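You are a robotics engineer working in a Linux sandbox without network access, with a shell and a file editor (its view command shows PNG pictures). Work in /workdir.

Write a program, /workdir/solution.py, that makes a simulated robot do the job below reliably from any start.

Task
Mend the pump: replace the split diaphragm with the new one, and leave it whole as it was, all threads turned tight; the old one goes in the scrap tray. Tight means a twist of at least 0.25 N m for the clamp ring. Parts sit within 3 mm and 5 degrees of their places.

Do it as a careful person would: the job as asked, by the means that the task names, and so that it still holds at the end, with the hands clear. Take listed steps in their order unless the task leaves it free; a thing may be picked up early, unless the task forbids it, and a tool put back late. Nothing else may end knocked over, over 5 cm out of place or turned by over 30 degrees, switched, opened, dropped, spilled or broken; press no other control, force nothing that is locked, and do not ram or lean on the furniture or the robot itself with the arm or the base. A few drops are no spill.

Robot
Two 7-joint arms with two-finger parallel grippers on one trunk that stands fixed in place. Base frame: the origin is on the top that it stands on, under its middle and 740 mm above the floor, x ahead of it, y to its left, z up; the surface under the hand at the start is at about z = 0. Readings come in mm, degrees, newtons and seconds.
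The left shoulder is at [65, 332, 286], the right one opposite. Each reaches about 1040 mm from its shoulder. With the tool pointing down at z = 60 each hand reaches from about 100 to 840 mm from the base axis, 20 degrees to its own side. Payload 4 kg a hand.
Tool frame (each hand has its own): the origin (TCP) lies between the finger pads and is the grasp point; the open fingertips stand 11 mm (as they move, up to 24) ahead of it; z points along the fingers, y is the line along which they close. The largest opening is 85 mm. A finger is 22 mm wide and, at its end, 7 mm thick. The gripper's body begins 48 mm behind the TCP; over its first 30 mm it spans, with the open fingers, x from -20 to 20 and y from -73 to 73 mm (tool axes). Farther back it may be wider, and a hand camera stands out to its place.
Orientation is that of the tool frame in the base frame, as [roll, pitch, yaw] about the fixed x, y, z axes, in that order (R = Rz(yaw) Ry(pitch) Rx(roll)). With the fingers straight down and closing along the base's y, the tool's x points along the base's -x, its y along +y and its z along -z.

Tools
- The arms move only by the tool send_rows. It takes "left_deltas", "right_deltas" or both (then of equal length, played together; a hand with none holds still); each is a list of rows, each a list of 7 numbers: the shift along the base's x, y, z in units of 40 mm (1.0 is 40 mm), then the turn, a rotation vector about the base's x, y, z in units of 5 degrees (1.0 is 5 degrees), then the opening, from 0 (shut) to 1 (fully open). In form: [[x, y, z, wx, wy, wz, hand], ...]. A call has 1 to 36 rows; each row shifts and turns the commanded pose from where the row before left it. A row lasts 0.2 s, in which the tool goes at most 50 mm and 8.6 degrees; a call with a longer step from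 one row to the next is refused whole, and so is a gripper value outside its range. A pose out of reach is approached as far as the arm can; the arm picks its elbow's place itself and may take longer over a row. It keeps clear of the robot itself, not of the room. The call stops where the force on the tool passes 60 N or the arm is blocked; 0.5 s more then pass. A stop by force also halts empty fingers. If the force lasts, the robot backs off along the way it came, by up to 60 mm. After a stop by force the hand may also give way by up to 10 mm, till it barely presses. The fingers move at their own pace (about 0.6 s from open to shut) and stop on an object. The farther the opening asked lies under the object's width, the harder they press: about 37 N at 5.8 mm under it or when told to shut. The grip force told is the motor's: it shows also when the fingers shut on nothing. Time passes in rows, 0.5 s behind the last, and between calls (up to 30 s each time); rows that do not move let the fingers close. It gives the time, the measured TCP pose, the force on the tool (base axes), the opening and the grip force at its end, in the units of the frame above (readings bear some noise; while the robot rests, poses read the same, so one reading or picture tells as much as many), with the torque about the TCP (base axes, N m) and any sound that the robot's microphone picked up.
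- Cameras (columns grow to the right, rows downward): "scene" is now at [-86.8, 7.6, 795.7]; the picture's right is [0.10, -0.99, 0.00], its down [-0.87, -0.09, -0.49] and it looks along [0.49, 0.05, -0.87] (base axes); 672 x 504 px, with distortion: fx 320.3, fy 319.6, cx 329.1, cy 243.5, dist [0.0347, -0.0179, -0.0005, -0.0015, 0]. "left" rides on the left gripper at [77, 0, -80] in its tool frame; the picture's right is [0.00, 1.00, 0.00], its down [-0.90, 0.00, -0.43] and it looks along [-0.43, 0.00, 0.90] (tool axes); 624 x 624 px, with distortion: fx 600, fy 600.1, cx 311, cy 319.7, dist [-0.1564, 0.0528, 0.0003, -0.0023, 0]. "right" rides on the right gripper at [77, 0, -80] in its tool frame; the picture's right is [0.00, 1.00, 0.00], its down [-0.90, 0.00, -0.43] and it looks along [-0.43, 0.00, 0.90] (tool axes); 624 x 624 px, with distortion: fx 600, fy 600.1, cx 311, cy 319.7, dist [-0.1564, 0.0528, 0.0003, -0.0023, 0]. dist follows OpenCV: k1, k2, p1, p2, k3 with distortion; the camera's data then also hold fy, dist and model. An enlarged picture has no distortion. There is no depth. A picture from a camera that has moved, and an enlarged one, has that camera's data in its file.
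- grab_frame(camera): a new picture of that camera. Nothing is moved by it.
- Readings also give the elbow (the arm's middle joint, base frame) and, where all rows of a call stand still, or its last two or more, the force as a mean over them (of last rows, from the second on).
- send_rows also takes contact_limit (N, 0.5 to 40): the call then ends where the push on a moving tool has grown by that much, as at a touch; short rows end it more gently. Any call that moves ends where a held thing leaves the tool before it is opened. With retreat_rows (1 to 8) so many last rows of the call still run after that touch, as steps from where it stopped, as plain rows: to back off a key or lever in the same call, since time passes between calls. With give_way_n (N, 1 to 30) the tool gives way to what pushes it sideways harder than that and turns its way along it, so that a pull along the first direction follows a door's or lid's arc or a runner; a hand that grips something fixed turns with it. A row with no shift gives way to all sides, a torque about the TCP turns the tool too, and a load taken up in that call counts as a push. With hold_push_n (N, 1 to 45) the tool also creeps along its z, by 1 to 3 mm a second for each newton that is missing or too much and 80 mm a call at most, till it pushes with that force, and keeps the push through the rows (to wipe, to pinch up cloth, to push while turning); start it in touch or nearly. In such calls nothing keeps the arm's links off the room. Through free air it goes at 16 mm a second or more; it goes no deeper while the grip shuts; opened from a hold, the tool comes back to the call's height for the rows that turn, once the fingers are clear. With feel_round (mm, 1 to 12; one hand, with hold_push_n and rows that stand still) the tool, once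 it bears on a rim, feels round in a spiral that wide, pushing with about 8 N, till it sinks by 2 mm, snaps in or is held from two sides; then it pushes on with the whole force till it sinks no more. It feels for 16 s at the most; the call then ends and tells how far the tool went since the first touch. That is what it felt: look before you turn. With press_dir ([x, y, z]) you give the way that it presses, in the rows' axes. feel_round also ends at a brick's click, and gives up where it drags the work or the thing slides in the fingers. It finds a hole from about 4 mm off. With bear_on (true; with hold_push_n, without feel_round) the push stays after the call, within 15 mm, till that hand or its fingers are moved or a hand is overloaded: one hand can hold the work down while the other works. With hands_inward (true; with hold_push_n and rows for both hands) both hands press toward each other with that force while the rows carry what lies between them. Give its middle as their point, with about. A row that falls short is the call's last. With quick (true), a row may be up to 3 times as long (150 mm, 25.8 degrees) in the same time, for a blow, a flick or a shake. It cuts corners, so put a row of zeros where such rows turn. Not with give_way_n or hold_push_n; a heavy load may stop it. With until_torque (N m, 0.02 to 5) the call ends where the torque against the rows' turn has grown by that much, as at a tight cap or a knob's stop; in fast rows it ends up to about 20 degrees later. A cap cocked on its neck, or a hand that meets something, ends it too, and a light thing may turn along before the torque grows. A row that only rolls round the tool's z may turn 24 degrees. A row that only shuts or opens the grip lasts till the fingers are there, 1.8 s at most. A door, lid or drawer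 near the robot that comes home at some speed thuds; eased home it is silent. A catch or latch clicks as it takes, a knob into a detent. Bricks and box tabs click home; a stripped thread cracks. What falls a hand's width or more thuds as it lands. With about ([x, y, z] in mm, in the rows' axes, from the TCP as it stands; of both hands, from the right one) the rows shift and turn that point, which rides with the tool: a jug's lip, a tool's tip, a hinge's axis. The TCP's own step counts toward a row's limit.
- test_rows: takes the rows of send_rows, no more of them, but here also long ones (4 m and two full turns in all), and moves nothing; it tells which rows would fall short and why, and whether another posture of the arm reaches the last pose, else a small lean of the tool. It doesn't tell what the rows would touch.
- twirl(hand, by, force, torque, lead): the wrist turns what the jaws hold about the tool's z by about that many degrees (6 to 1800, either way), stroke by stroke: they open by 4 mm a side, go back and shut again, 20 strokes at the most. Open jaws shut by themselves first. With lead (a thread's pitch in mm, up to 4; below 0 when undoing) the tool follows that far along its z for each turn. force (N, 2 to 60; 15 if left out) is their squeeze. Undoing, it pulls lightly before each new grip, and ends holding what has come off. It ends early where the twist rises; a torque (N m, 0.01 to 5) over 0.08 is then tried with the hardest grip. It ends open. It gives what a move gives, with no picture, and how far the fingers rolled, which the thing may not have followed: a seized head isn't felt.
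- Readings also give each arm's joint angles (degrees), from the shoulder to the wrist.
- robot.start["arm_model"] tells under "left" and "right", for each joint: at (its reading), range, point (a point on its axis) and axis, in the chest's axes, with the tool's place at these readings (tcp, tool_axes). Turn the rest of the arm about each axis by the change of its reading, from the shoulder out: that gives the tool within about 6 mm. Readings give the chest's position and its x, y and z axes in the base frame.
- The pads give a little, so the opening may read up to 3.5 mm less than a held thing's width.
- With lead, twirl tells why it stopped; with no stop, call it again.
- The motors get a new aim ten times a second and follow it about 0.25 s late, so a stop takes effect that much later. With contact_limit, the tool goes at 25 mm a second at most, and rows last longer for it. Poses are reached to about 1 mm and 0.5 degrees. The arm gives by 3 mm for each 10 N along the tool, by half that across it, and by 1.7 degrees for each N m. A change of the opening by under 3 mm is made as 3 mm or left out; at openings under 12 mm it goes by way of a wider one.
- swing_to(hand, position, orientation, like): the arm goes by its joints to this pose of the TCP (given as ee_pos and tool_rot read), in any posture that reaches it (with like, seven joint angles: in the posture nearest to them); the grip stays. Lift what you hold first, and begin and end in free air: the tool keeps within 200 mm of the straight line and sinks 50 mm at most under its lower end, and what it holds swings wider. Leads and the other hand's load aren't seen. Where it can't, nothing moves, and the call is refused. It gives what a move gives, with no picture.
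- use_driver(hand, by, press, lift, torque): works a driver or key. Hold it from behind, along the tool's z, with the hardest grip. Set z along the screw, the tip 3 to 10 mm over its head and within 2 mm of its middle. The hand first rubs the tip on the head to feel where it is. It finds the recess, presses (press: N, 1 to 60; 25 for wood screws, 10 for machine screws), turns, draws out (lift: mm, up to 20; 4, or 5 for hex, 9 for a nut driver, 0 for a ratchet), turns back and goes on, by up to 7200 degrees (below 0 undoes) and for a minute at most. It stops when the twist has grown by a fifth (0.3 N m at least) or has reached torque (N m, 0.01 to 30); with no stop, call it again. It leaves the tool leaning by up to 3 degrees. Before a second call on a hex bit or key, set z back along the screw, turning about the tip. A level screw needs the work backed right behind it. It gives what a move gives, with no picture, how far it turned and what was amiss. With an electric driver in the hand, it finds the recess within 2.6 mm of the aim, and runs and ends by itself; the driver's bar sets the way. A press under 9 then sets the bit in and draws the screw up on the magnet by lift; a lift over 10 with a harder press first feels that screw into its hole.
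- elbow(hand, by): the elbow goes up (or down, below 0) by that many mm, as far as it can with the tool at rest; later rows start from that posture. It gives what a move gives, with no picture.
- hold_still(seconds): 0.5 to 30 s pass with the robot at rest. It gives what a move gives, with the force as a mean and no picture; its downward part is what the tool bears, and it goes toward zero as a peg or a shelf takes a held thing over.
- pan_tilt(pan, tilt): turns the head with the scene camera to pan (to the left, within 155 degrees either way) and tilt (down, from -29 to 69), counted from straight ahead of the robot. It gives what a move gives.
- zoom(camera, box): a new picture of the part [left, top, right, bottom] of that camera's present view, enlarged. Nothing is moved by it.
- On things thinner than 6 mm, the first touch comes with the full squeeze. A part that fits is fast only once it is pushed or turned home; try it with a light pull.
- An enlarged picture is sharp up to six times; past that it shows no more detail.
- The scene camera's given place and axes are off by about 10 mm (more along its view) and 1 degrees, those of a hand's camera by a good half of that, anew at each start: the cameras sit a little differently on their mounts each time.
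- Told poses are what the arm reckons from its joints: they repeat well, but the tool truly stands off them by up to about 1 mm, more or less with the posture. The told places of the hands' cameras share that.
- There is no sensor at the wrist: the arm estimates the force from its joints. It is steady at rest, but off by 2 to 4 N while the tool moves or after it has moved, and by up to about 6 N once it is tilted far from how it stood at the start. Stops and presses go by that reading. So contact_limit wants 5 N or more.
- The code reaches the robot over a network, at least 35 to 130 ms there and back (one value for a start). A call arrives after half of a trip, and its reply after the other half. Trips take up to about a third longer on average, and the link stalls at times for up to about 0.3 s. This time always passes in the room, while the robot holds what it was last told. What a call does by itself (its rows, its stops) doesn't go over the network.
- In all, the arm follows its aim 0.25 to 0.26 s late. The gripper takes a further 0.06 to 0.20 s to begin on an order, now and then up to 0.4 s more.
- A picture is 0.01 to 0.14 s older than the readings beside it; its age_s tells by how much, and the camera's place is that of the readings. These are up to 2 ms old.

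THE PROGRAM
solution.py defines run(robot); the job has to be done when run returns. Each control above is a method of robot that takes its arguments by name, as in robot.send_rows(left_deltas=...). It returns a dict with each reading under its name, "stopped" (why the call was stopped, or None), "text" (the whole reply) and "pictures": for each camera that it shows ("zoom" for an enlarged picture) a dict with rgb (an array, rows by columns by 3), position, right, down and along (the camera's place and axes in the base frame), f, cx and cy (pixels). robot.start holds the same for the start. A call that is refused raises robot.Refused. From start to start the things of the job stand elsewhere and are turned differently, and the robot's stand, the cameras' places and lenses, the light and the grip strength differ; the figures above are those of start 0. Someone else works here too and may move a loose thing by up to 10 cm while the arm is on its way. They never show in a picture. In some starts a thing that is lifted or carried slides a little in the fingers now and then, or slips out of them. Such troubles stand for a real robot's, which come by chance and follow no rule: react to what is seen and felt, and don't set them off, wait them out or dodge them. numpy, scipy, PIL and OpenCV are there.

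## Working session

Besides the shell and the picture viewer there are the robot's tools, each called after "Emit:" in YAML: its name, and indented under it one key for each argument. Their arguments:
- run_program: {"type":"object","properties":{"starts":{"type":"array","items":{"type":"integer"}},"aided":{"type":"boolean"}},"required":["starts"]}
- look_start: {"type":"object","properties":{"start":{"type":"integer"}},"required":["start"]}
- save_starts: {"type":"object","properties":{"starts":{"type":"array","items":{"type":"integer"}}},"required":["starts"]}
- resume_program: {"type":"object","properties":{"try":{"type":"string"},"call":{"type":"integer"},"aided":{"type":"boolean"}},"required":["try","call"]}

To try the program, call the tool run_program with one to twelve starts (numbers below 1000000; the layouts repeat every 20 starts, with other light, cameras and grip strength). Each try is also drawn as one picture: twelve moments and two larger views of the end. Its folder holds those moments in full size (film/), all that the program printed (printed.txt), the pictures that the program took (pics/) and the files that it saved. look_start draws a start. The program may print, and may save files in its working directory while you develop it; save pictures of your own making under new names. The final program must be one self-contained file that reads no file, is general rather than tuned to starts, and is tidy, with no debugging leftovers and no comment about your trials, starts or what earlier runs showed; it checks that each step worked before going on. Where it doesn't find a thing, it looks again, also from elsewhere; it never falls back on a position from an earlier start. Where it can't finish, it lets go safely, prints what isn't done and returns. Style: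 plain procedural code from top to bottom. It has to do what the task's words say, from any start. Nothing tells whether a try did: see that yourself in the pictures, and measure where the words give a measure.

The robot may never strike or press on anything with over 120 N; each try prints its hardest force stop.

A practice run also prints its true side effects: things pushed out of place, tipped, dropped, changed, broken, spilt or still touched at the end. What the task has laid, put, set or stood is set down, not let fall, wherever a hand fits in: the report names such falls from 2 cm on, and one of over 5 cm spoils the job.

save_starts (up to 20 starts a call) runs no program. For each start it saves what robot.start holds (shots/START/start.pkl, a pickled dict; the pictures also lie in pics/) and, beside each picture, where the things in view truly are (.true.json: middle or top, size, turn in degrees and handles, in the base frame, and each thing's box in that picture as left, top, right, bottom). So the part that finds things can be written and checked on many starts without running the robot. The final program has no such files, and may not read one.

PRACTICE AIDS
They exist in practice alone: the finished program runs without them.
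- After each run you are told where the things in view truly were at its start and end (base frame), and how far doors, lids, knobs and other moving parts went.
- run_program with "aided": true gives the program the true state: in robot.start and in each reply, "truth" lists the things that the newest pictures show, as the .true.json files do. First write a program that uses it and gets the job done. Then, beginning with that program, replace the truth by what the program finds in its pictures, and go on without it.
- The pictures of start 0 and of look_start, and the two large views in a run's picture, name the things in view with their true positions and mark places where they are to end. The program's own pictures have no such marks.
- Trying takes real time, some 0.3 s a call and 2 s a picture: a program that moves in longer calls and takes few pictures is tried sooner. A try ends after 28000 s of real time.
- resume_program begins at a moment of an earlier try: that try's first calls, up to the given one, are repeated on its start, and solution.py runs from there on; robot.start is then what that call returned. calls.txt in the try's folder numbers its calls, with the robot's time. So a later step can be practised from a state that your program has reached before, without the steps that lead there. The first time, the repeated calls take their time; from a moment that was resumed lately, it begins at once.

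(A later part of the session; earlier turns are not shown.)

View /workdir/v/scenes0.png

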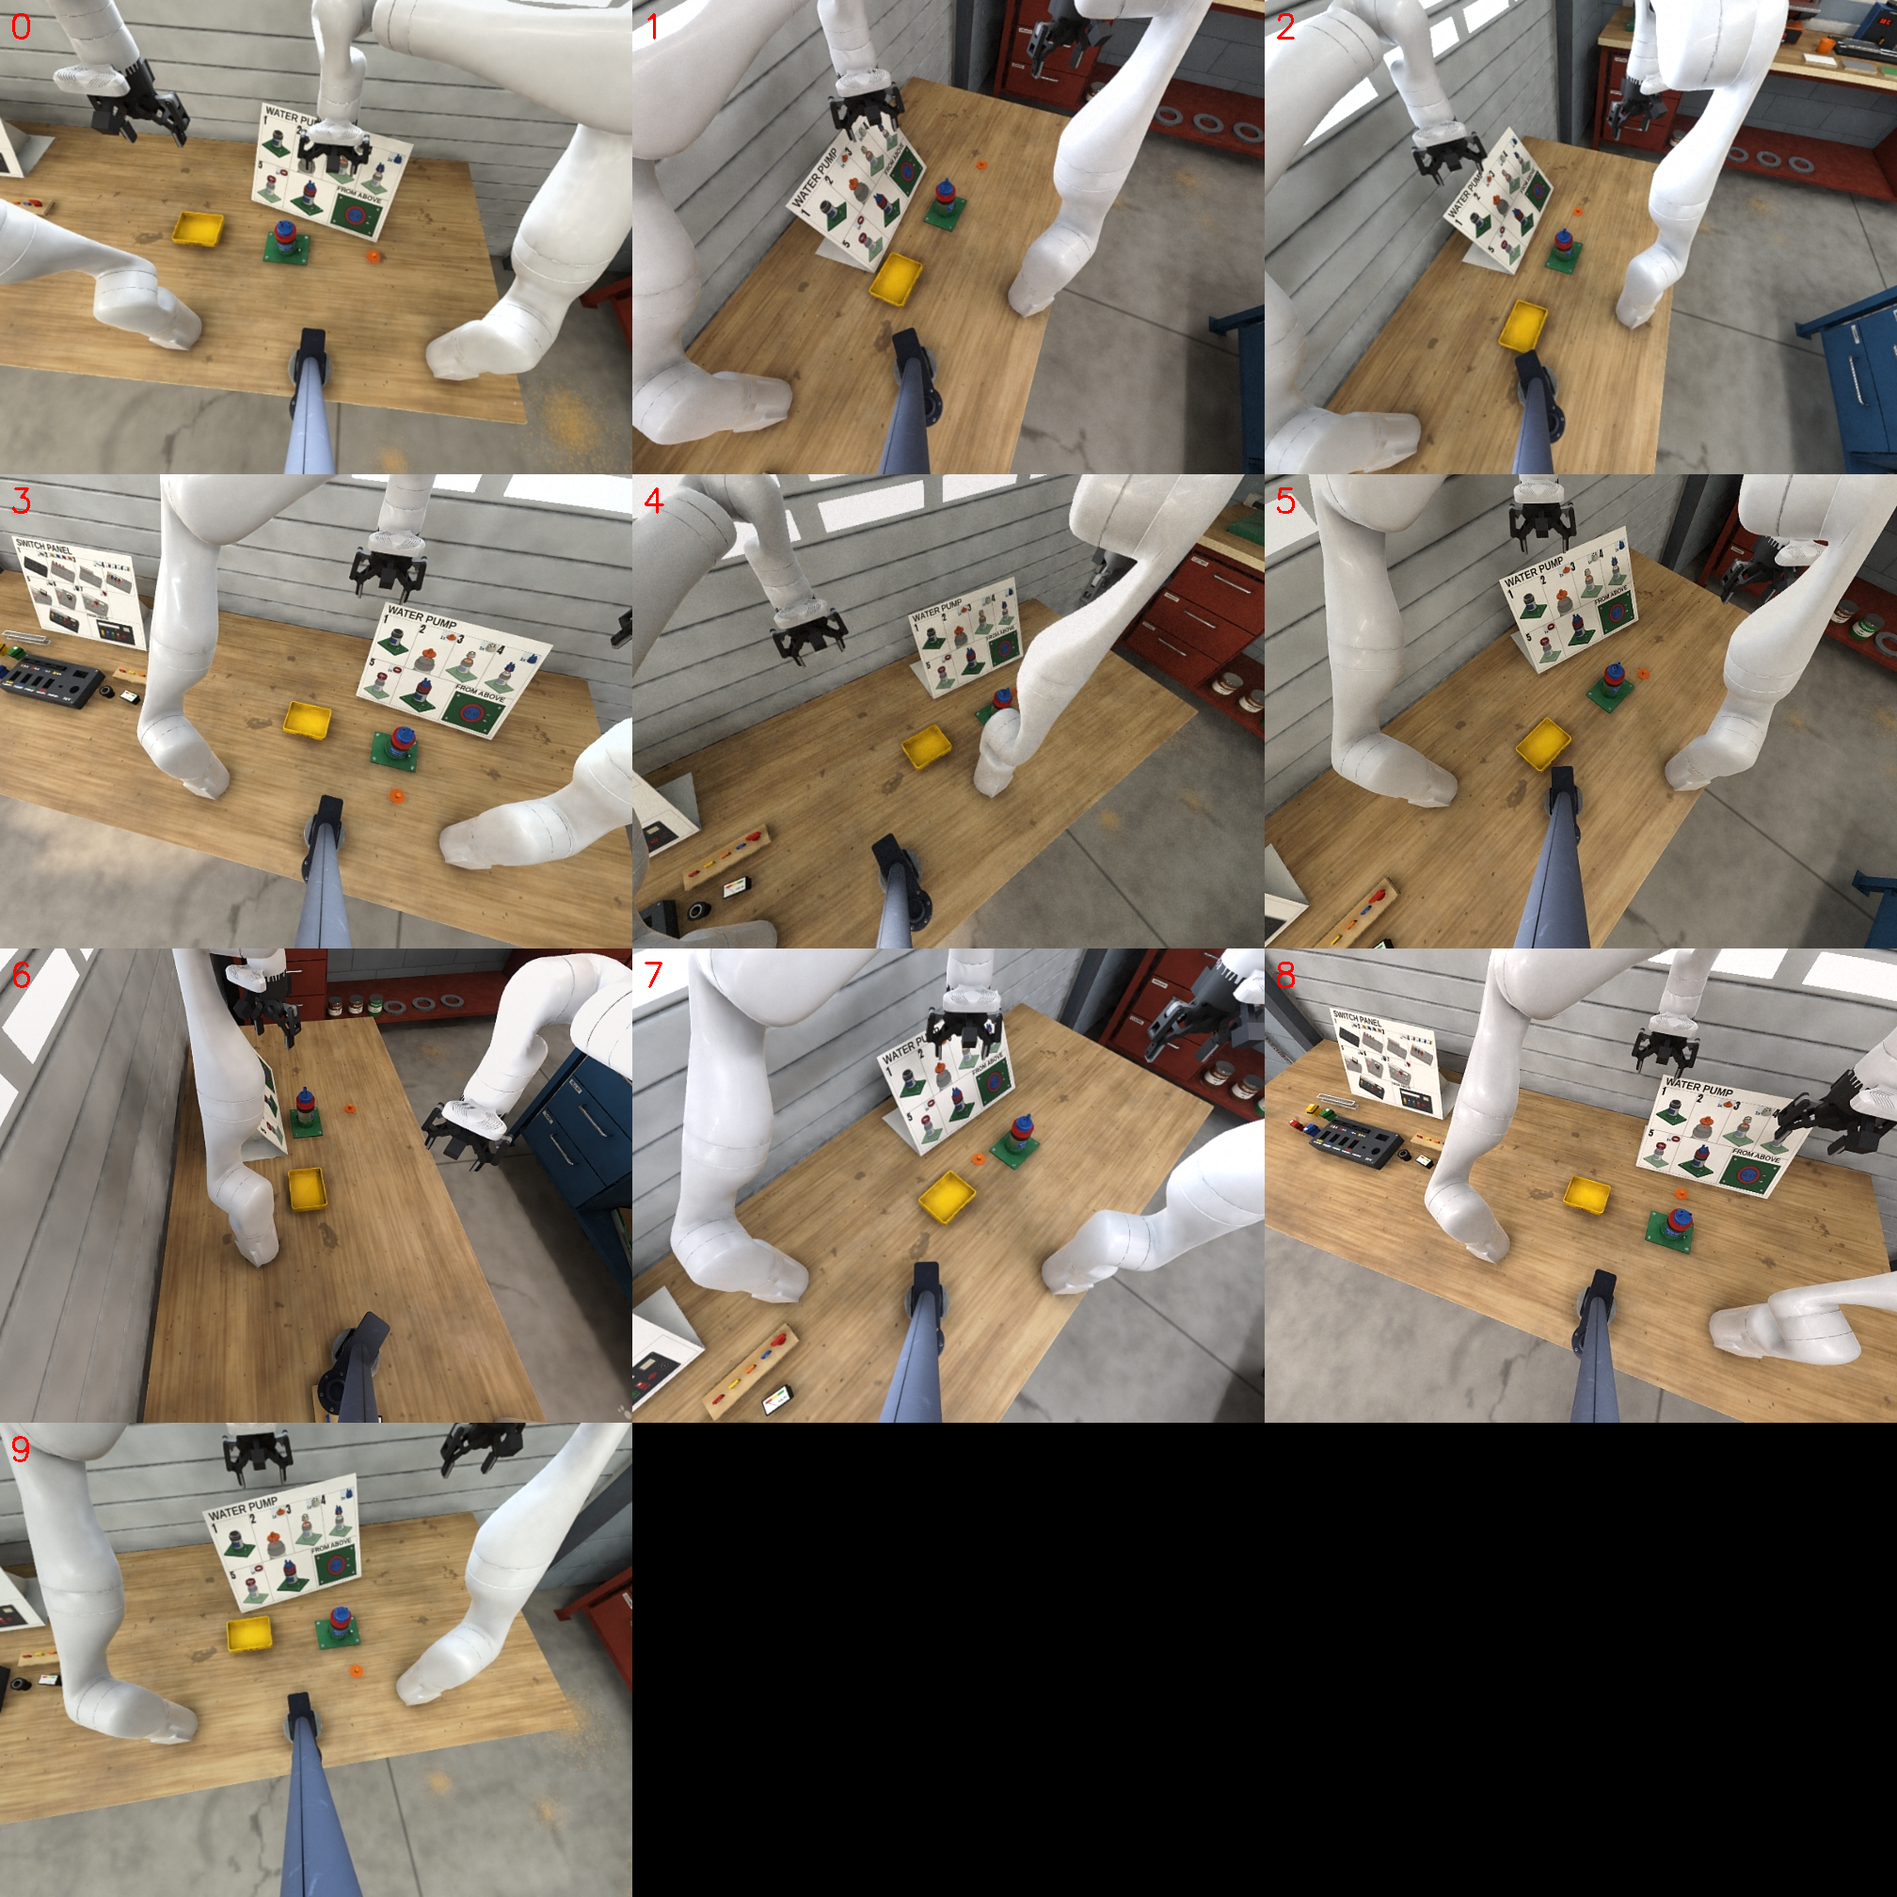

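View /workdir/v/scenes1.png

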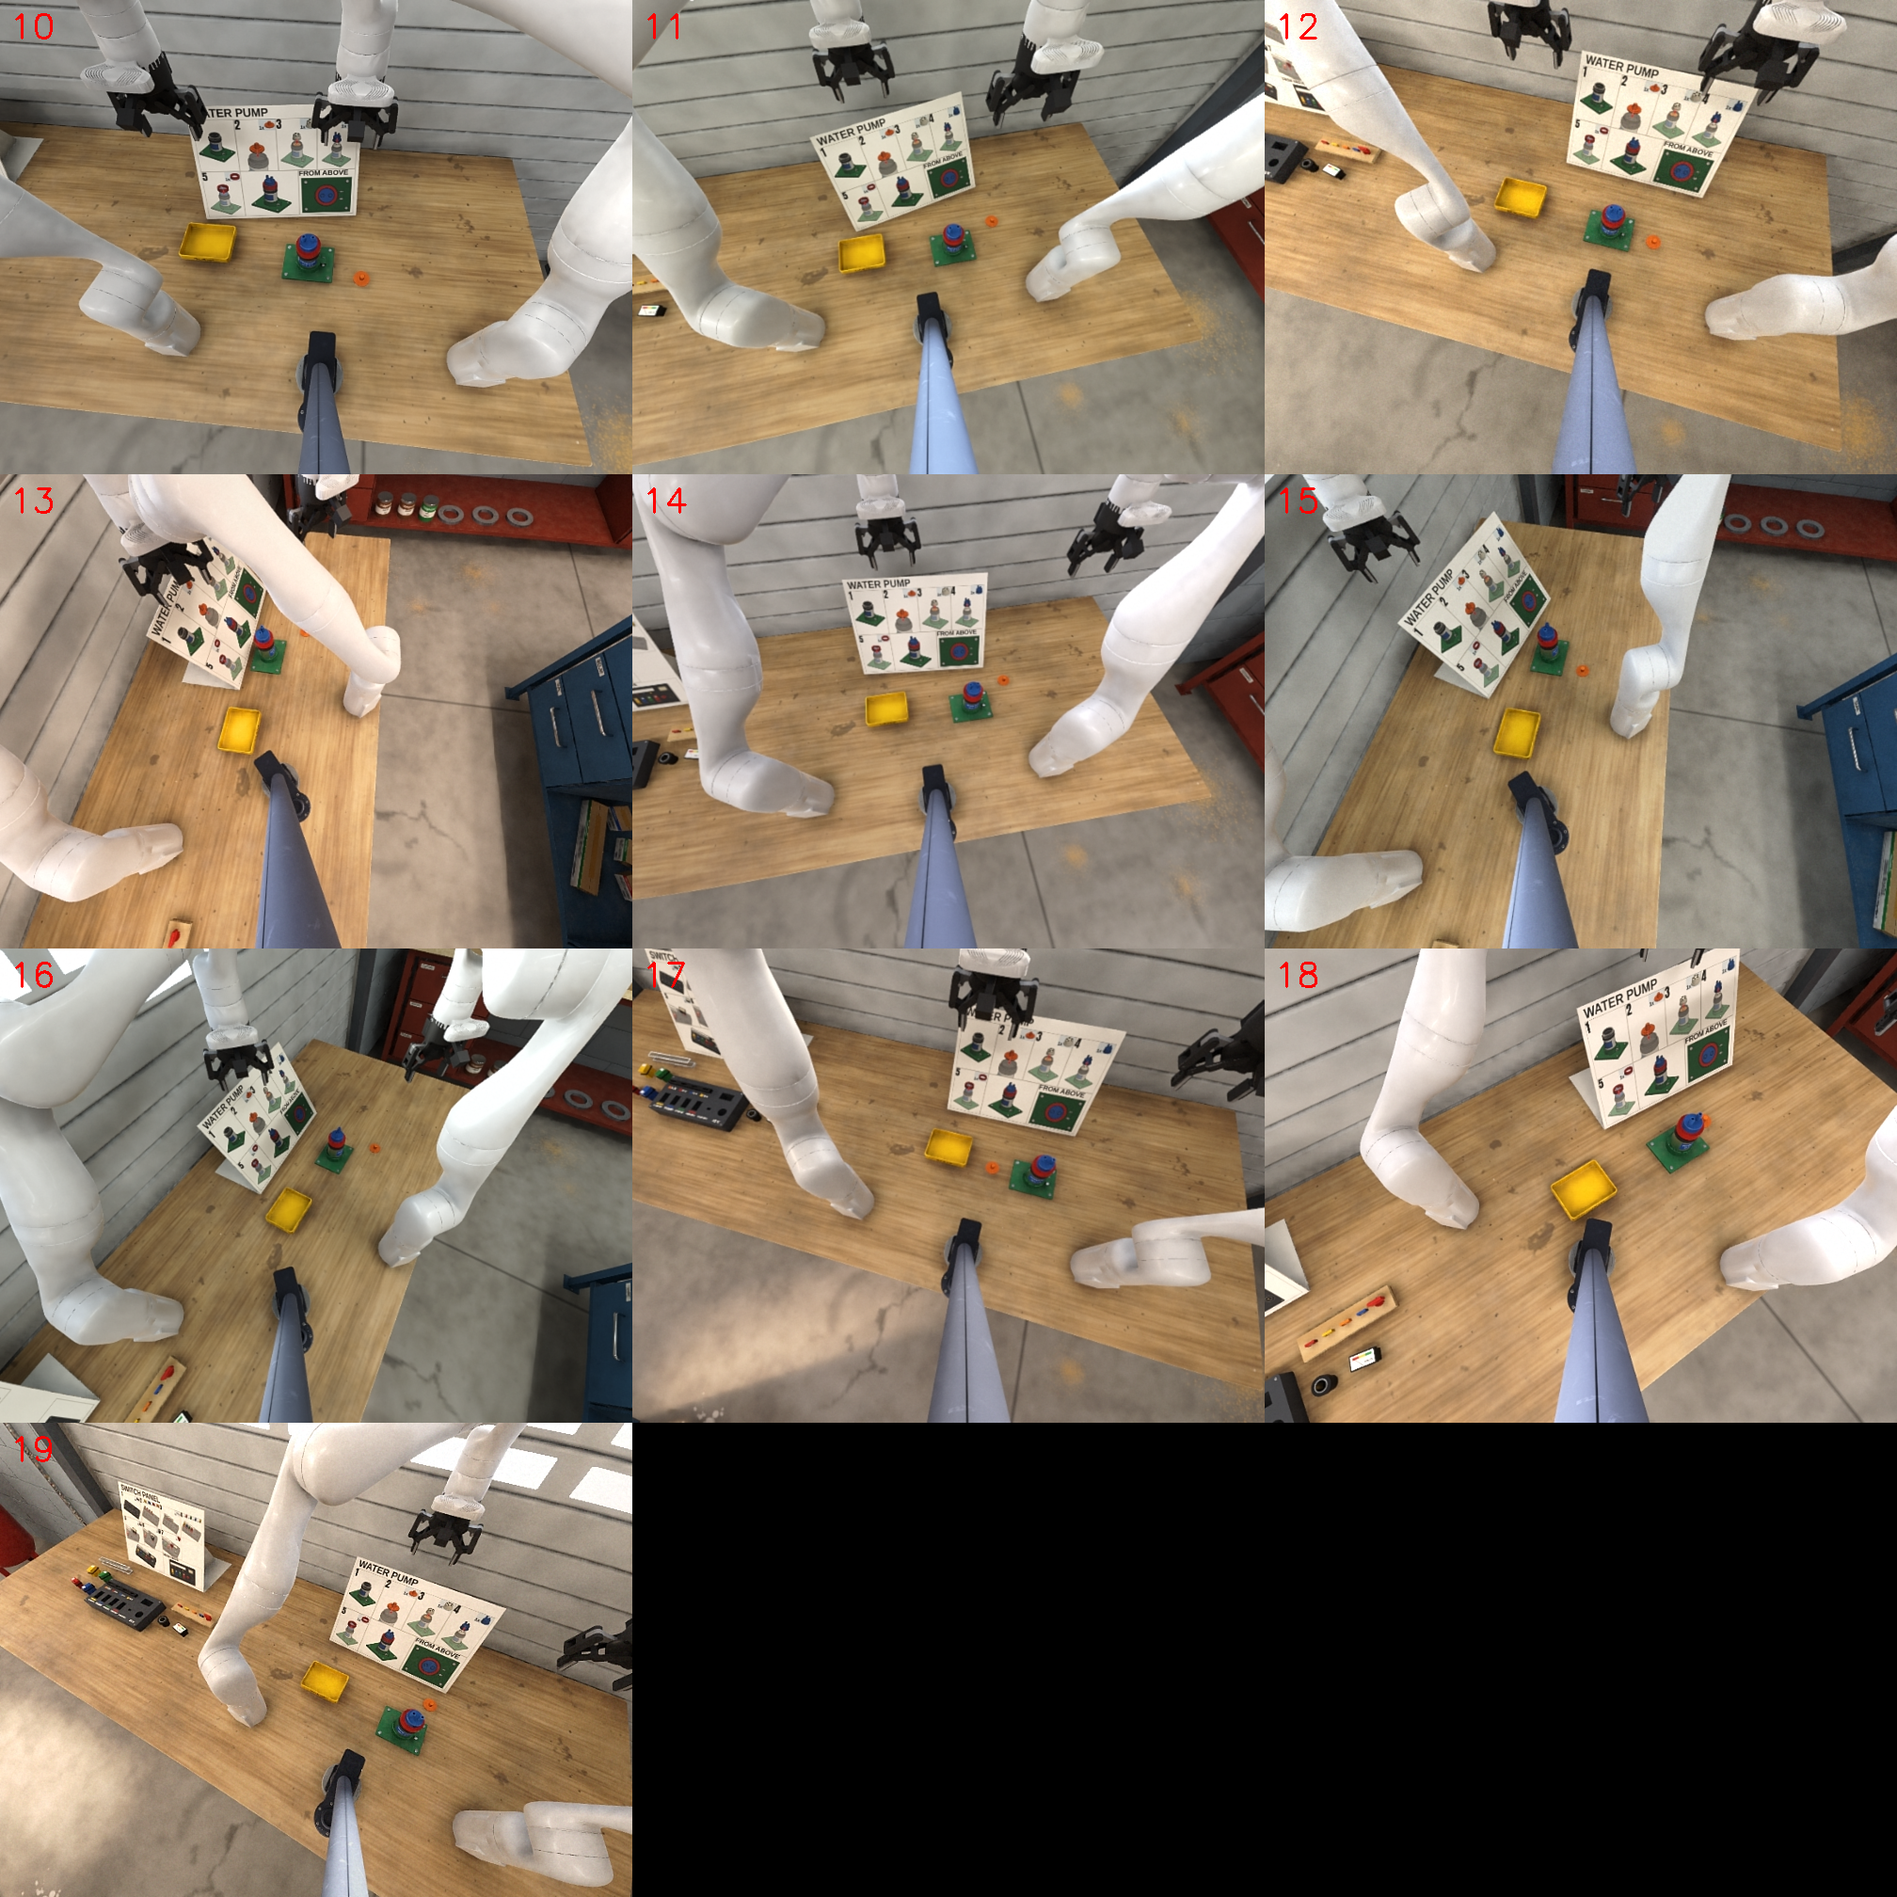

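```bash
cd /workdir; cat > lib.py <<'EOF'
import numpy as np, cv2, time
from scipy.spatial.transform import Rotation as Rot
S = {}
def note(r):
    S['r'] = r
    return r
def pos(h): return np.array(S['r'][h+'_ee_pos'], float)
def rot(h): return Rot.from_euler('xyz', S['r'][h+'_tool_rot'], degrees=True)
def down(yaw, tilt=0):
    return Rot.from_euler('z', yaw, degrees=True)*Rot.from_euler('xyz',[180,0,180],degrees=True)*Rot.from_euler('y', tilt, degrees=True)
def show(tag,h):
    r=S['r']
    print(tag, 't',r['clock'], 'pos', r[h+'_ee_pos'], 'rot', r[h+'_tool_rot'], 'F', r[h+'_ft_force'], 'M', r[h+'_moment'], 'gap', r[h+'_finger_gap'], 'gf', r[h+'_grasp_force'], 'stop', r['stopped'])
    extra=[l for l in r['text'].split('\n') if not l.startswith(('left_','right_','clock','chest','head pan'))]
    if extra: print('     ', extra)
def go(robot, h, p=None, R=None, grip=None, step=40, astep=8, still=0, **kw):
    p0, R0 = pos(h), rot(h)
    p = p0 if p is None else np.array(p, float)
    R = R0 if R is None else R
    if grip is not None: S['g'+h]=grip
    g = S.get('g'+h, 1.0)
    d = p-p0; w = np.degrees((R*R0.inv()).as_rotvec())
    n = int(max(1, np.ceil(np.linalg.norm(d)/step), np.ceil(np.linalg.norm(w)/astep)))
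    rows = [list(d/n/40)+list(w/n/5)+[g] for _ in range(n)]+[[0]*6+[g]]*still
    while rows:
        note(robot.send_rows(**{h+'_deltas': [[float(x) for x in r] for r in rows[:36]]}, **kw)); rows = rows[36:]
        if S['r']['stopped']: break
    return S['r']
EOF
cat > exp.py <<'EOF'
def run(robot):
    note(robot.start)
    r=robot.zoom(camera='scene', box=[210,110,400,250])
    print(r['text']); print({k:(v if k!='rgb' else v.shape) for k,v in r['pictures']['zoom'].items()})
    r=robot.zoom(camera='scene', box=[215,120,300,185])
    r=robot.zoom(camera='scene', box=[290,110,385,180])
    go(robot,'right',[300,-330,350])
    print(S['r']['text']); print(S['r'].keys(), S['r']['pictures'].keys())
    P=np.array([220,-100,120.])
    go(robot,'right',P+[-20,0,100],down(0)); show('a','right')
    robot.grab_frame(camera='right')
    robot.zoom(camera='right', box=[160,160,460,460])
    go(robot,'right',P+[0,-20,100],down(90)); show('a','right')
    go(robot,'right',P+[0,-60,30],down(90,-35)); show('a','right')
    robot.grab_frame(camera='right')
    go(robot,'right',P+[0,-20,100],down(90)); show('a','right')
EOF
cat lib.py exp.py > solution.py
```

```text
(no output)
```

Emit:
run_program:
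  starts: [11]
  aided: true

```text
start 11: the program ran to its end; ended at 14 s after 11 calls; force stops 0; side effects: none; picture: runs/002_start11/film.png
truly, at the start (base frame, mm): new diaphragm middle [286.0, -243.0, 10.0], turned 57.0 degrees; pump head middle [220.0, -100.0, 123.0], turned -90.0 degrees; clamp ring middle [220.0, -100.0, 101.0], turned -90.0 degrees; scrap tray inside top [250.0, 170.0, 4.0], turned -90.0 degrees; pump leaflet middle [471.0, 3.0, 133.0], turned -77.0 degrees; scrap tray middle [250.0, 170.0, 13.0], turned -90.0 degrees
truly, at the end (base frame, mm): new diaphragm middle [286.0, -243.0, 10.0], turned 57.0 degrees; pump head middle [220.0, -100.0, 123.0], turned -90.0 degrees; clamp ring middle [220.0, -100.0, 101.0], turned -90.0 degrees; scrap tray inside top [250.0, 170.0, 4.0], turned -90.0 degrees; pump leaflet middle [471.0, 3.0, 133.0], turned -77.0 degrees; scrap tray middle [250.0, 170.0, 13.0], turned -90.0 degrees
3.55 times; it has an f, cx and cy of its own
{'position': array([-92.8, -12.7, 791.2]), 'right': array([-0.1867, -0.9824,  0.    ]), 'down': array([-0.8838,  0.1679, -0.4367]), 'along': array([ 0.429 , -0.0815, -0.8996]), 'f': 1046.6, 'cx': 420.2, 'cy': 476.9, 'age_s': 0.045, 'rgb': (506, 672, 3)}
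clock: 1.7
left_ee_pos: [456.7, 57.8, 383.9]
left_tool_rot: [-179.9, 0.1, -180.0]
left_ft_force: [-0.1, 0.0, -0.1]
left_moment: [0.01, 0.0, 0.0]
left_finger_gap: 85.1
left_grasp_force: 0.1
left_joint angles: [27.8, 23.9, -11.2, 62.5, 4.5, 93.9, 142.2]
left_elbow: [211.9, 256.1, 670.9]
right_ee_pos: [299.7, -330.4, 349.8]
right_tool_rot: [179.8, 0.0, -180.0]
right_ft_force: [-0.4, 0.6, -0.8]
right_moment: [-0.22, -0.07, 0.05]
right_finger_gap: 85.1
right_grasp_force: 0.1
right_joint angles: [80.8, -25.7, 51.5, 108.6, 19.8, 88.1, 147.1]
right_elbow: [38.9, -506.9, 667.0]
right joints allow a turn about the tool's z of: [350.0, -80.0]
chest position: [0.2, -0.2, 285.8]
chest axes: [[1.0, 0.0, 0.0], [0.0, 1.0, 0.0], [0.0, 0.0, 1.0]]
head pan, tilt: [-10.8, 64.1]
dict_keys(['stopped', 'text', 'clock', 'left_ee_pos', 'left_tool_rot', 'left_ft_force', 'left_moment', 'left_finger_gap', 'left_grasp_force', 'left_joint angles', 'left_elbow', 'right_ee_pos', 'right_tool_rot', 'right_ft_force', 'right_moment', 'right_finger_gap', 'right_grasp_force', 'right_joint angles', 'right_elbow', "right joints allow a turn about the tool's z of", 'chest position', 'chest axes', 'head pan, tilt', 'truth', 'pictures']) dict_keys([])
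a t 4.0 pos [200.2, -99.9, 220.2] rot [-179.9, 0.0, 180.0] F [1.0, -0.3, 0.7] M [0.13, 0.04, -0.06] gap 85.1 gf 0.0 stop None
      ["right joints allow a turn about the tool's z of: [290.0, -50.0]"]
a t 11.2 pos [221.2, -120.6, 220.3] rot [179.8, 0.1, -90.0] F [-1.1, 0.7, 0.1] M [-0.18, -0.2, 0.04] gap 85.1 gf 0.0 stop None
      ["right joints allow a turn about the tool's z of: [360.0, -50.0]"]
a t 12.9 pos [220.4, -148.4, 170.5] rot [-179.9, 24.7, -89.7] F [0.3, 1.8, 0.0] M [-0.42, -0.19, -0.01] gap 85.1 gf 0.0 stop None
      ['right hand out of reach, approached as far as the arm can: row 4 (row 4: joint 4 at its end (1 is at the shoulder); short by 7.0 mm and 3.0 degrees)', "right joints allow a turn about the tool's z of: [360.0, -30.0]"]
a t 14.4 pos [219.6, -119.6, 220.4] rot [-179.9, 0.2, -90.3] F [0.7, 0.9, -0.7] M [-0.4, 0.12, -0.07] gap 85.1 gf 0.3 stop None
      ["right joints allow a turn about the tool's z of: [360.0, -50.0]"]
```

```bash
cd /workdir; ls -R runs/002_start11; cat runs/002_start11/calls.txt; python3 -c "
import cv2,glob,numpy as np
f=sorted(glob.glob('runs/002_start11/pics/*.png'));print(f)
"
```

```text
runs/002_start11:
calls.txt
film
film.png
pics
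printed.txt
solution.py

runs/002_start11/film:
00_0s.png
01_0s.png
02_0s.png
03_11s.png
04_11s.png
05_11s.png
06_11s.png
07_11s.png
08_11s.png
09_14s.png
10_14s.png
11_14s.png

runs/002_start11/pics:
000_left.json
000_left.png
000_right.json
000_right.png
000_scene.json
000_scene.png
001_zoom.json
001_zoom.png
002_zoom.json
002_zoom.png
003_zoom.json
003_zoom.png
006_right.json
006_right.png
007_zoom.json
007_zoom.png
011_right.json
011_right.png
1 0.1 s zoom
2 0.2 s zoom
3 0.3 s zoom
4 1.7 s send_rows
5 4.0 s send_rows
6 4.1 s grab_frame
7 4.2 s zoom
8 11.2 s send_rows
9 12.9 s send_rows
10 13.0 s grab_frame
11 14.4 s send_rows
['runs/002_start11/pics/000_left.png', 'runs/002_start11/pics/000_right.png', 'runs/002_start11/pics/000_scene.png', 'runs/002_start11/pics/001_zoom.png', 'runs/002_start11/pics/002_zoom.png', 'runs/002_start11/pics/003_zoom.png', 'runs/002_start11/pics/006_right.png', 'runs/002_start11/pics/007_zoom.png', 'runs/002_start11/pics/011_right.png']
```

```bash
cd /workdir; cat > mont.py <<'EOF'
import sys,cv2,numpy as np,os
out=sys.argv[1]; cols=int(sys.argv[2]); size=int(sys.argv[3]); fs=sys.argv[4:]
ims=[]
for f in fs:
    im=cv2.imread(f); s=size/max(im.shape[:2]); im=cv2.resize(im,None,fx=s,fy=s,interpolation=cv2.INTER_AREA if s<1 else cv2.INTER_CUBIC)
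    c=np.zeros((size,size,3),np.uint8); c[:im.shape[0],:im.shape[1]]=im[:size,:size]
    cv2.putText(c,os.path.basename(f)[:-4],(4,16),0,0.5,(0,255,255),1); ims.append(c)
while len(ims)%cols: ims.append(np.zeros_like(ims[0]))
cv2.imwrite(out,np.vstack([np.hstack(ims[i:i+cols]) for i in range(0,len(ims),cols)]))
EOF
P=runs/002_start11/pics; python3 mont.py v/a.png 3 640 $P/001_zoom.png $P/002_zoom.png $P/003_zoom.png $P/006_right.png $P/007_zoom.png $P/011_right.png
```

```text
(no output)
```

View /workdir/v/a.png

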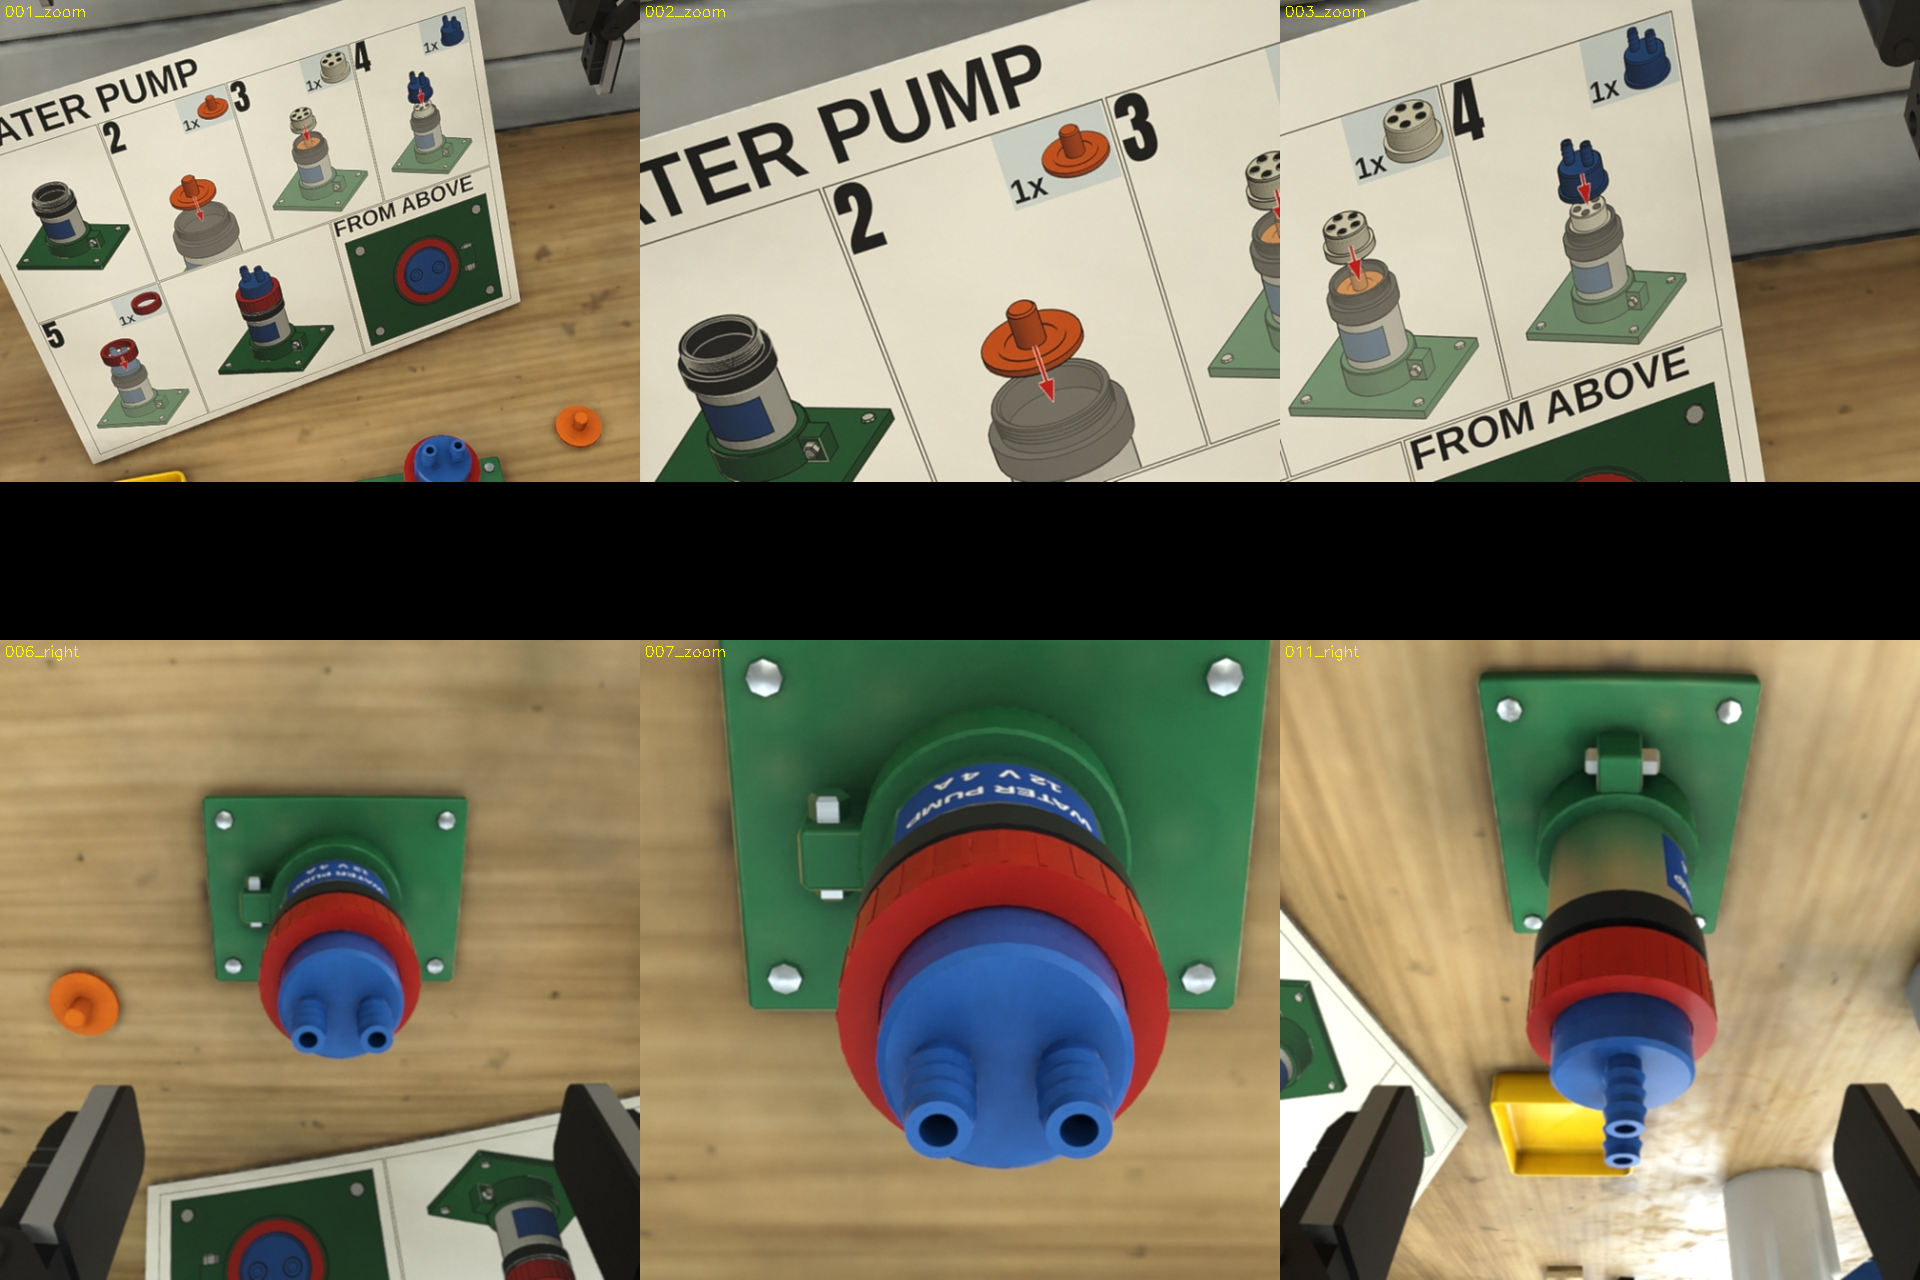

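```bash
cd /workdir; cat >> lib.py <<'EOF'
def truth(r=None):
    r = r or S['r']
    for o in r.get('truth', []) if isinstance(r.get('truth'), list) else r.get('truth', {}).get('things', []):
        if o['name'] not in ('pump leaflet','scrap tray inside','scrap tray'): print('      T', {k:v for k,v in o.items() if k!='box'})
def snap(robot, cam):
    r = note(robot.grab_frame(camera=cam)); truth(r); return r
EOF
cat > exp.py <<'EOF'
def run(robot):
    note(robot.start)
    h='right'
    P=np.array([220,-100,0.])
    go(robot,h,P+[0,0,220],down(0)); show('a',h)
    go(robot,h,P+[0,0,112],down(0),contact_limit=10); show('a',h)
    snap(robot,h)
    go(robot,h,grip=0.6,still=3); show('grip',h)
    snap(robot,h)
    for i in range(8):
        note(robot.twirl(hand=h,by=-180,force=30,lead=-2.0)); show('tw',h)
        snap(robot,h)
        if S['r'][h+'_finger_gap']<60 and i>0: break
EOF
cat lib.py exp.py > solution.py
```

```text
(no output)
```

Emit:
run_program:
  starts: [11]
  aided: true

```text
start 11: the program crashed; ended at 7 s after 3 calls; force stops 0; side effects: none; picture: runs/003_start11/film.png
truly, at the start (base frame, mm): new diaphragm middle [286.0, -243.0, 10.0], turned 57.0 degrees; pump head middle [220.0, -100.0, 123.0], turned -90.0 degrees; clamp ring middle [220.0, -100.0, 101.0], turned -90.0 degrees; scrap tray inside top [250.0, 170.0, 4.0], turned -90.0 degrees; pump leaflet middle [471.0, 3.0, 133.0], turned -77.0 degrees; scrap tray middle [250.0, 170.0, 13.0], turned -90.0 degrees
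truly, at the end (base frame, mm): new diaphragm middle [286.0, -243.0, 10.0], turned 57.0 degrees; pump head middle [220.0, -100.0, 123.0], turned -90.0 degrees; clamp ring middle [220.0, -100.0, 101.0], turned -90.0 degrees; scrap tray inside top [250.0, 170.0, 4.0], turned -90.0 degrees; pump leaflet middle [471.0, 3.0, 133.0], turned -77.0 degrees; scrap tray middle [250.0, 170.0, 13.0], turned -90.0 degrees
a t 2.0 pos [219.6, -99.9, 220.0] rot [-179.8, 0.1, -180.0] F [-0.5, 0.3, -0.2] M [-0.21, -0.21, -0.07] gap 85.1 gf 0.1 stop None
      ["right joints allow a turn about the tool's z of: [300.0, -40.0]"]
a t 6.9 pos [220.2, -99.7, 111.8] rot [180.0, 0.0, 180.0] F [1.1, -0.3, -0.7] M [-0.23, 0.11, -0.05] gap 85.1 gf 0.0 stop None
      ["right joints allow a turn about the tool's z of: [210.0, -140.0]"]
      T {'name': 'new diaphragm', 'centre': [286.0, -243.0, 10.0], 'size': [41.0, 41.0, 20.0], 'yaw': 57.0, 'tilt': 0, 'foot_top_z': [0.0, 20.0]}
      T {'name': 'pump head', 'centre': [220.0, -100.0, 123.0], 'size': [49.0, 49.0, 46.0], 'yaw': -90.0, 'tilt': 0, 'foot_top_z': [100.0, 146.0]}
      T {'name': 'clamp ring', 'centre': [220.0, -100.0, 101.0], 'size': [58.0, 58.0, 18.0], 'yaw': -90.0, 'tilt': 0, 'foot_top_z': [92.0, 110.0]}
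Traceback (most recent call last):
  File "solution.py", line 42, in run
    go(robot,h,grip=0.6,still=3); show('grip',h)
    ~~^^^^^^^^^^^^^^^^^^^^^^^^^^
  File "solution.py", line 17, in go
    p0, R0 = pos(h), rot(h)
             ~~~^^^
  File "solution.py", line 7, in pos
    def pos(h): return np.array(S['r'][h+'_ee_pos'], float)
                                ~~~~~~^^^^^^^^^^^^^
KeyError: 'right_ee_pos'
```

```bash
cd /workdir; python3 - <<'EOF'
s=open('lib.py').read()
s=s.replace("""    S['r'] = r
""","""    if 'left_ee_pos' in r: S['r'] = r
""")
open('lib.py','w').write(s)
EOF
cat lib.py exp.py > solution.py
```

```text
(no output)
```

Emit:
run_program:
  starts: [11]
  aided: true

```text
start 11: the program ran to its end; ended at 166 s after 19 calls; force stops 0; side effects: pump ring is still touched; picture: runs/004_start11/film.png
truly, at the start (base frame, mm): new diaphragm middle [286.0, -243.0, 10.0], turned 57.0 degrees; pump head middle [220.0, -100.0, 123.0], turned -90.0 degrees; clamp ring middle [220.0, -100.0, 101.0], turned -90.0 degrees; scrap tray inside top [250.0, 170.0, 4.0], turned -90.0 degrees; pump leaflet middle [471.0, 3.0, 133.0], turned -77.0 degrees; scrap tray middle [250.0, 170.0, 13.0], turned -90.0 degrees
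truly, at the end (base frame, mm): new diaphragm middle [286.0, -243.0, 10.0], turned 57.0 degrees; pump head middle [220.0, -100.0, 123.0], turned -90.0 degrees; clamp ring middle [220.0, -100.0, 112.0], turned 34.0 degrees; scrap tray inside top [250.0, 170.0, 4.0], turned -90.0 degrees; pump leaflet middle [471.0, 3.0, 133.0], turned -77.0 degrees; scrap tray middle [250.0, 170.0, 13.0], turned -90.0 degrees
 0.2, -0.4] M [-0.18, 0.02, 0.04] gap 72.0 gf 0.1 stop None
      ['fingers rolled: -180.0', 'strokes: 3']
      T {'name': 'new diaphragm', 'centre': [286.0, -243.0, 10.0], 'size': [41.0, 41.0, 20.0], 'yaw': 57.0, 'tilt': 0, 'foot_top_z': [0.0, 20.0]}
      T {'name': 'pump head', 'centre': [220.0, -100.0, 123.0], 'size': [49.0, 49.0, 46.0], 'yaw': -90.0, 'tilt': 0, 'foot_top_z': [100.0, 146.0]}
      T {'name': 'clamp ring', 'centre': [220.0, -100.0, 105.0], 'size': [58.0, 58.0, 18.0], 'yaw': -88.0, 'tilt': 0, 'foot_top_z': [96.0, 114.0]}
tw t 131.7 pos [220.3, -100.0, 118.0] rot [178.4, -0.4, -179.0] F [-0.3, -0.7, -0.9] M [-0.2, -0.01, -0.02] gap 72.0 gf 0.0 stop None
      ['fingers rolled: -180.0', 'strokes: 3']
      T {'name': 'new diaphragm', 'centre': [286.0, -243.0, 10.0], 'size': [41.0, 41.0, 20.0], 'yaw': 57.0, 'tilt': 0, 'foot_top_z': [0.0, 20.0]}
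      T {'name': 'pump head', 'centre': [220.0, -100.0, 123.0], 'size': [49.0, 49.0, 46.0], 'yaw': -90.0, 'tilt': 0, 'foot_top_z': [100.0, 146.0]}
      T {'name': 'clamp ring', 'centre': [220.0, -100.0, 106.0], 'size': [58.0, 58.0, 18.0], 'yaw': 93.0, 'tilt': 0, 'foot_top_z': [97.0, 115.0]}
tw t 156.9 pos [220.2, -99.6, 119.1] rot [178.9, -0.5, -178.6] F [1.1, -0.1, -2.0] M [-0.08, 0.01, -0.08] gap 72.0 gf 0.1 stop None
      ['fingers rolled: -180.0', 'strokes: 3']
      T {'name': 'new diaphragm', 'centre': [286.0, -243.0, 10.0], 'size': [41.0, 41.0, 20.0], 'yaw': 57.0, 'tilt': 0, 'foot_top_z': [0.0, 20.0]}
      T {'name': 'pump head', 'centre': [220.0, -100.0, 123.0], 'size': [49.0, 49.0, 46.0], 'yaw': -90.0, 'tilt': 0, 'foot_top_z': [100.0, 146.0]}
      T {'name': 'clamp ring', 'centre': [220.0, -100.0, 107.0], 'size': [58.0, 58.0, 18.0], 'yaw': -86.0, 'tilt': 0, 'foot_top_z': [98.0, 116.0]}
tw t 165.5 pos [220.4, -100.0, 124.6] rot [-180.0, 1.4, -58.8] F [1.3, 0.1, 0.4] M [-0.15, 0.14, 0.15] gap 57.9 gf 32.5 stop it has come off its thread and is still held
      ['fingers rolled: -120.0', 'strokes: 2', 'stopped: it has come off its thread and is still held']
      T {'name': 'new diaphragm', 'centre': [286.0, -243.0, 10.0], 'size': [41.0, 41.0, 20.0], 'yaw': 57.0, 'tilt': 0, 'foot_top_z': [0.0, 20.0]}
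      T {'name': 'pump head', 'centre': [220.0, -100.0, 123.0], 'size': [49.0, 49.0, 46.0], 'yaw': -90.0, 'tilt': 0, 'foot_top_z': [100.0, 146.0]}
      T {'name': 'clamp ring', 'centre': [220.0, -100.0, 112.0], 'size': [58.0, 58.0, 18.0], 'yaw': 34.0, 'tilt': 2, 'foot_top_z': [102.0, 123.0]}
```

```bash
cd /workdir; R=runs/004_start11; grep -v "new diaph\|pump head" $R/printed.txt; cat $R/calls.txt; ls $R/pics
```

```text
a t 2.0 pos [219.3, -100.0, 220.2] rot [-179.8, 0.1, -180.0] F [-0.3, 0.3, -0.5] M [-0.21, -0.19, -0.09] gap 85.1 gf 0.1 stop None
      ["right joints allow a turn about the tool's z of: [300.0, -40.0]"]
a t 6.9 pos [220.4, -99.7, 111.4] rot [180.0, 0.0, 180.0] F [1.1, -0.6, -0.9] M [-0.16, 0.15, -0.05] gap 85.1 gf 0.0 stop None
      ["right joints allow a turn about the tool's z of: [210.0, -140.0]"]
      T {'name': 'clamp ring', 'centre': [220.0, -100.0, 101.0], 'size': [58.0, 58.0, 18.0], 'yaw': -90.0, 'tilt': 0, 'foot_top_z': [92.0, 110.0]}
grip t 8.8 pos [220.4, -99.6, 111.5] rot [179.9, 0.0, 180.0] F [0.9, -0.8, -0.4] M [-0.07, 0.18, -0.18] gap 57.9 gf 25.7 stop None
      ["right joints allow a turn about the tool's z of: [210.0, -140.0]"]
      T {'name': 'clamp ring', 'centre': [220.0, -100.0, 101.0], 'size': [58.0, 58.0, 18.0], 'yaw': -90.0, 'tilt': 0, 'foot_top_z': [92.0, 110.0]}
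tw t 34.8 pos [220.6, -99.8, 112.7] rot [179.2, -0.1, 179.5] F [-0.1, 0.6, 1.0] M [-0.11, -0.05, -0.1] gap 72.0 gf 0.0 stop None
      ['fingers rolled: -180.0', 'strokes: 3']
      T {'name': 'clamp ring', 'centre': [220.0, -100.0, 102.0], 'size': [58.0, 58.0, 18.0], 'yaw': 90.0, 'tilt': 0, 'foot_top_z': [93.0, 111.0]}
tw t 58.9 pos [220.1, -100.0, 114.1] rot [178.5, -0.2, 179.8] F [0.8, -0.3, 0.1] M [-0.15, 0.09, 0.12] gap 72.0 gf 0.0 stop None
      ['fingers rolled: -180.0', 'strokes: 3']
      T {'name': 'clamp ring', 'centre': [220.0, -100.0, 103.0], 'size': [58.0, 58.0, 18.0], 'yaw': -90.0, 'tilt': 0, 'foot_top_z': [94.0, 112.0]}
tw t 82.7 pos [220.2, -99.9, 115.0] rot [178.2, -0.1, -180.0] F [1.4, 2.3, -0.9] M [-0.43, 0.4, 0.06] gap 72.0 gf 0.0 stop None
      ['fingers rolled: -180.0', 'strokes: 3']
      T {'name': 'clamp ring', 'centre': [220.0, -100.0, 104.0], 'size': [58.0, 58.0, 18.0], 'yaw': 91.0, 'tilt': 0, 'foot_top_z': [95.0, 113.0]}
tw t 108.0 pos [219.8, -100.0, 116.4] rot [178.9, -0.2, -179.5] F [0.4, 0.2, -0.4] M [-0.18, 0.02, 0.04] gap 72.0 gf 0.1 stop None
      ['fingers rolled: -180.0', 'strokes: 3']
      T {'name': 'clamp ring', 'centre': [220.0, -100.0, 105.0], 'size': [58.0, 58.0, 18.0], 'yaw': -88.0, 'tilt': 0, 'foot_top_z': [96.0, 114.0]}
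tw t 131.7 pos [220.3, -100.0, 118.0] rot [178.4, -0.4, -179.0] F [-0.3, -0.7, -0.9] M [-0.2, -0.01, -0.02] gap 72.0 gf 0.0 stop None
      ['fingers rolled: -180.0', 'strokes: 3']
      T {'name': 'clamp ring', 'centre': [220.0, -100.0, 106.0], 'size': [58.0, 58.0, 18.0], 'yaw': 93.0, 'tilt': 0, 'foot_top_z': [97.0, 115.0]}
tw t 156.9 pos [220.2, -99.6, 119.1] rot [178.9, -0.5, -178.6] F [1.1, -0.1, -2.0] M [-0.08, 0.01, -0.08] gap 72.0 gf 0.1 stop None
      ['fingers rolled: -180.0', 'strokes: 3']
      T {'name': 'clamp ring', 'centre': [220.0, -100.0, 107.0], 'size': [58.0, 58.0, 18.0], 'yaw': -86.0, 'tilt': 0, 'foot_top_z': [98.0, 116.0]}
tw t 165.5 pos [220.4, -100.0, 124.6] rot [-180.0, 1.4, -58.8] F [1.3, 0.1, 0.4] M [-0.15, 0.14, 0.15] gap 57.9 gf 32.5 stop it has come off its thread and is still held
      ['fingers rolled: -120.0', 'strokes: 2', 'stopped: it has come off its thread and is still held']
      T {'name': 'clamp ring', 'centre': [220.0, -100.0, 112.0], 'size': [58.0, 58.0, 18.0], 'yaw': 34.0, 'tilt': 2, 'foot_top_z': [102.0, 123.0]}
1 2.0 s send_rows
2 6.9 s send_rows
3 7.0 s grab_frame
4 8.8 s send_rows
5 8.9 s grab_frame
6 34.8 s twirl
7 35.0 s grab_frame
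8 58.9 s twirl
9 59.1 s grab_frame
10 82.7 s twirl
11 82.8 s grab_frame
12 108.0 s twirl
13 108.1 s grab_frame
14 131.7 s twirl
15 131.8 s grab_frame
16 156.9 s twirl
17 157.0 s grab_frame
18 165.5 s twirl
19 165.6 s grab_frame
000_left.json
000_left.png
000_right.json
000_right.png
000_scene.json
000_scene.png
004_right.json
004_right.png
006_right.json
006_right.png
009_right.json
009_right.png
012_right.json
012_right.png
015_right.json
015_right.png
018_right.json
018_right.png
021_right.json
021_right.png
024_right.json
024_right.png
027_right.json
027_right.png
```

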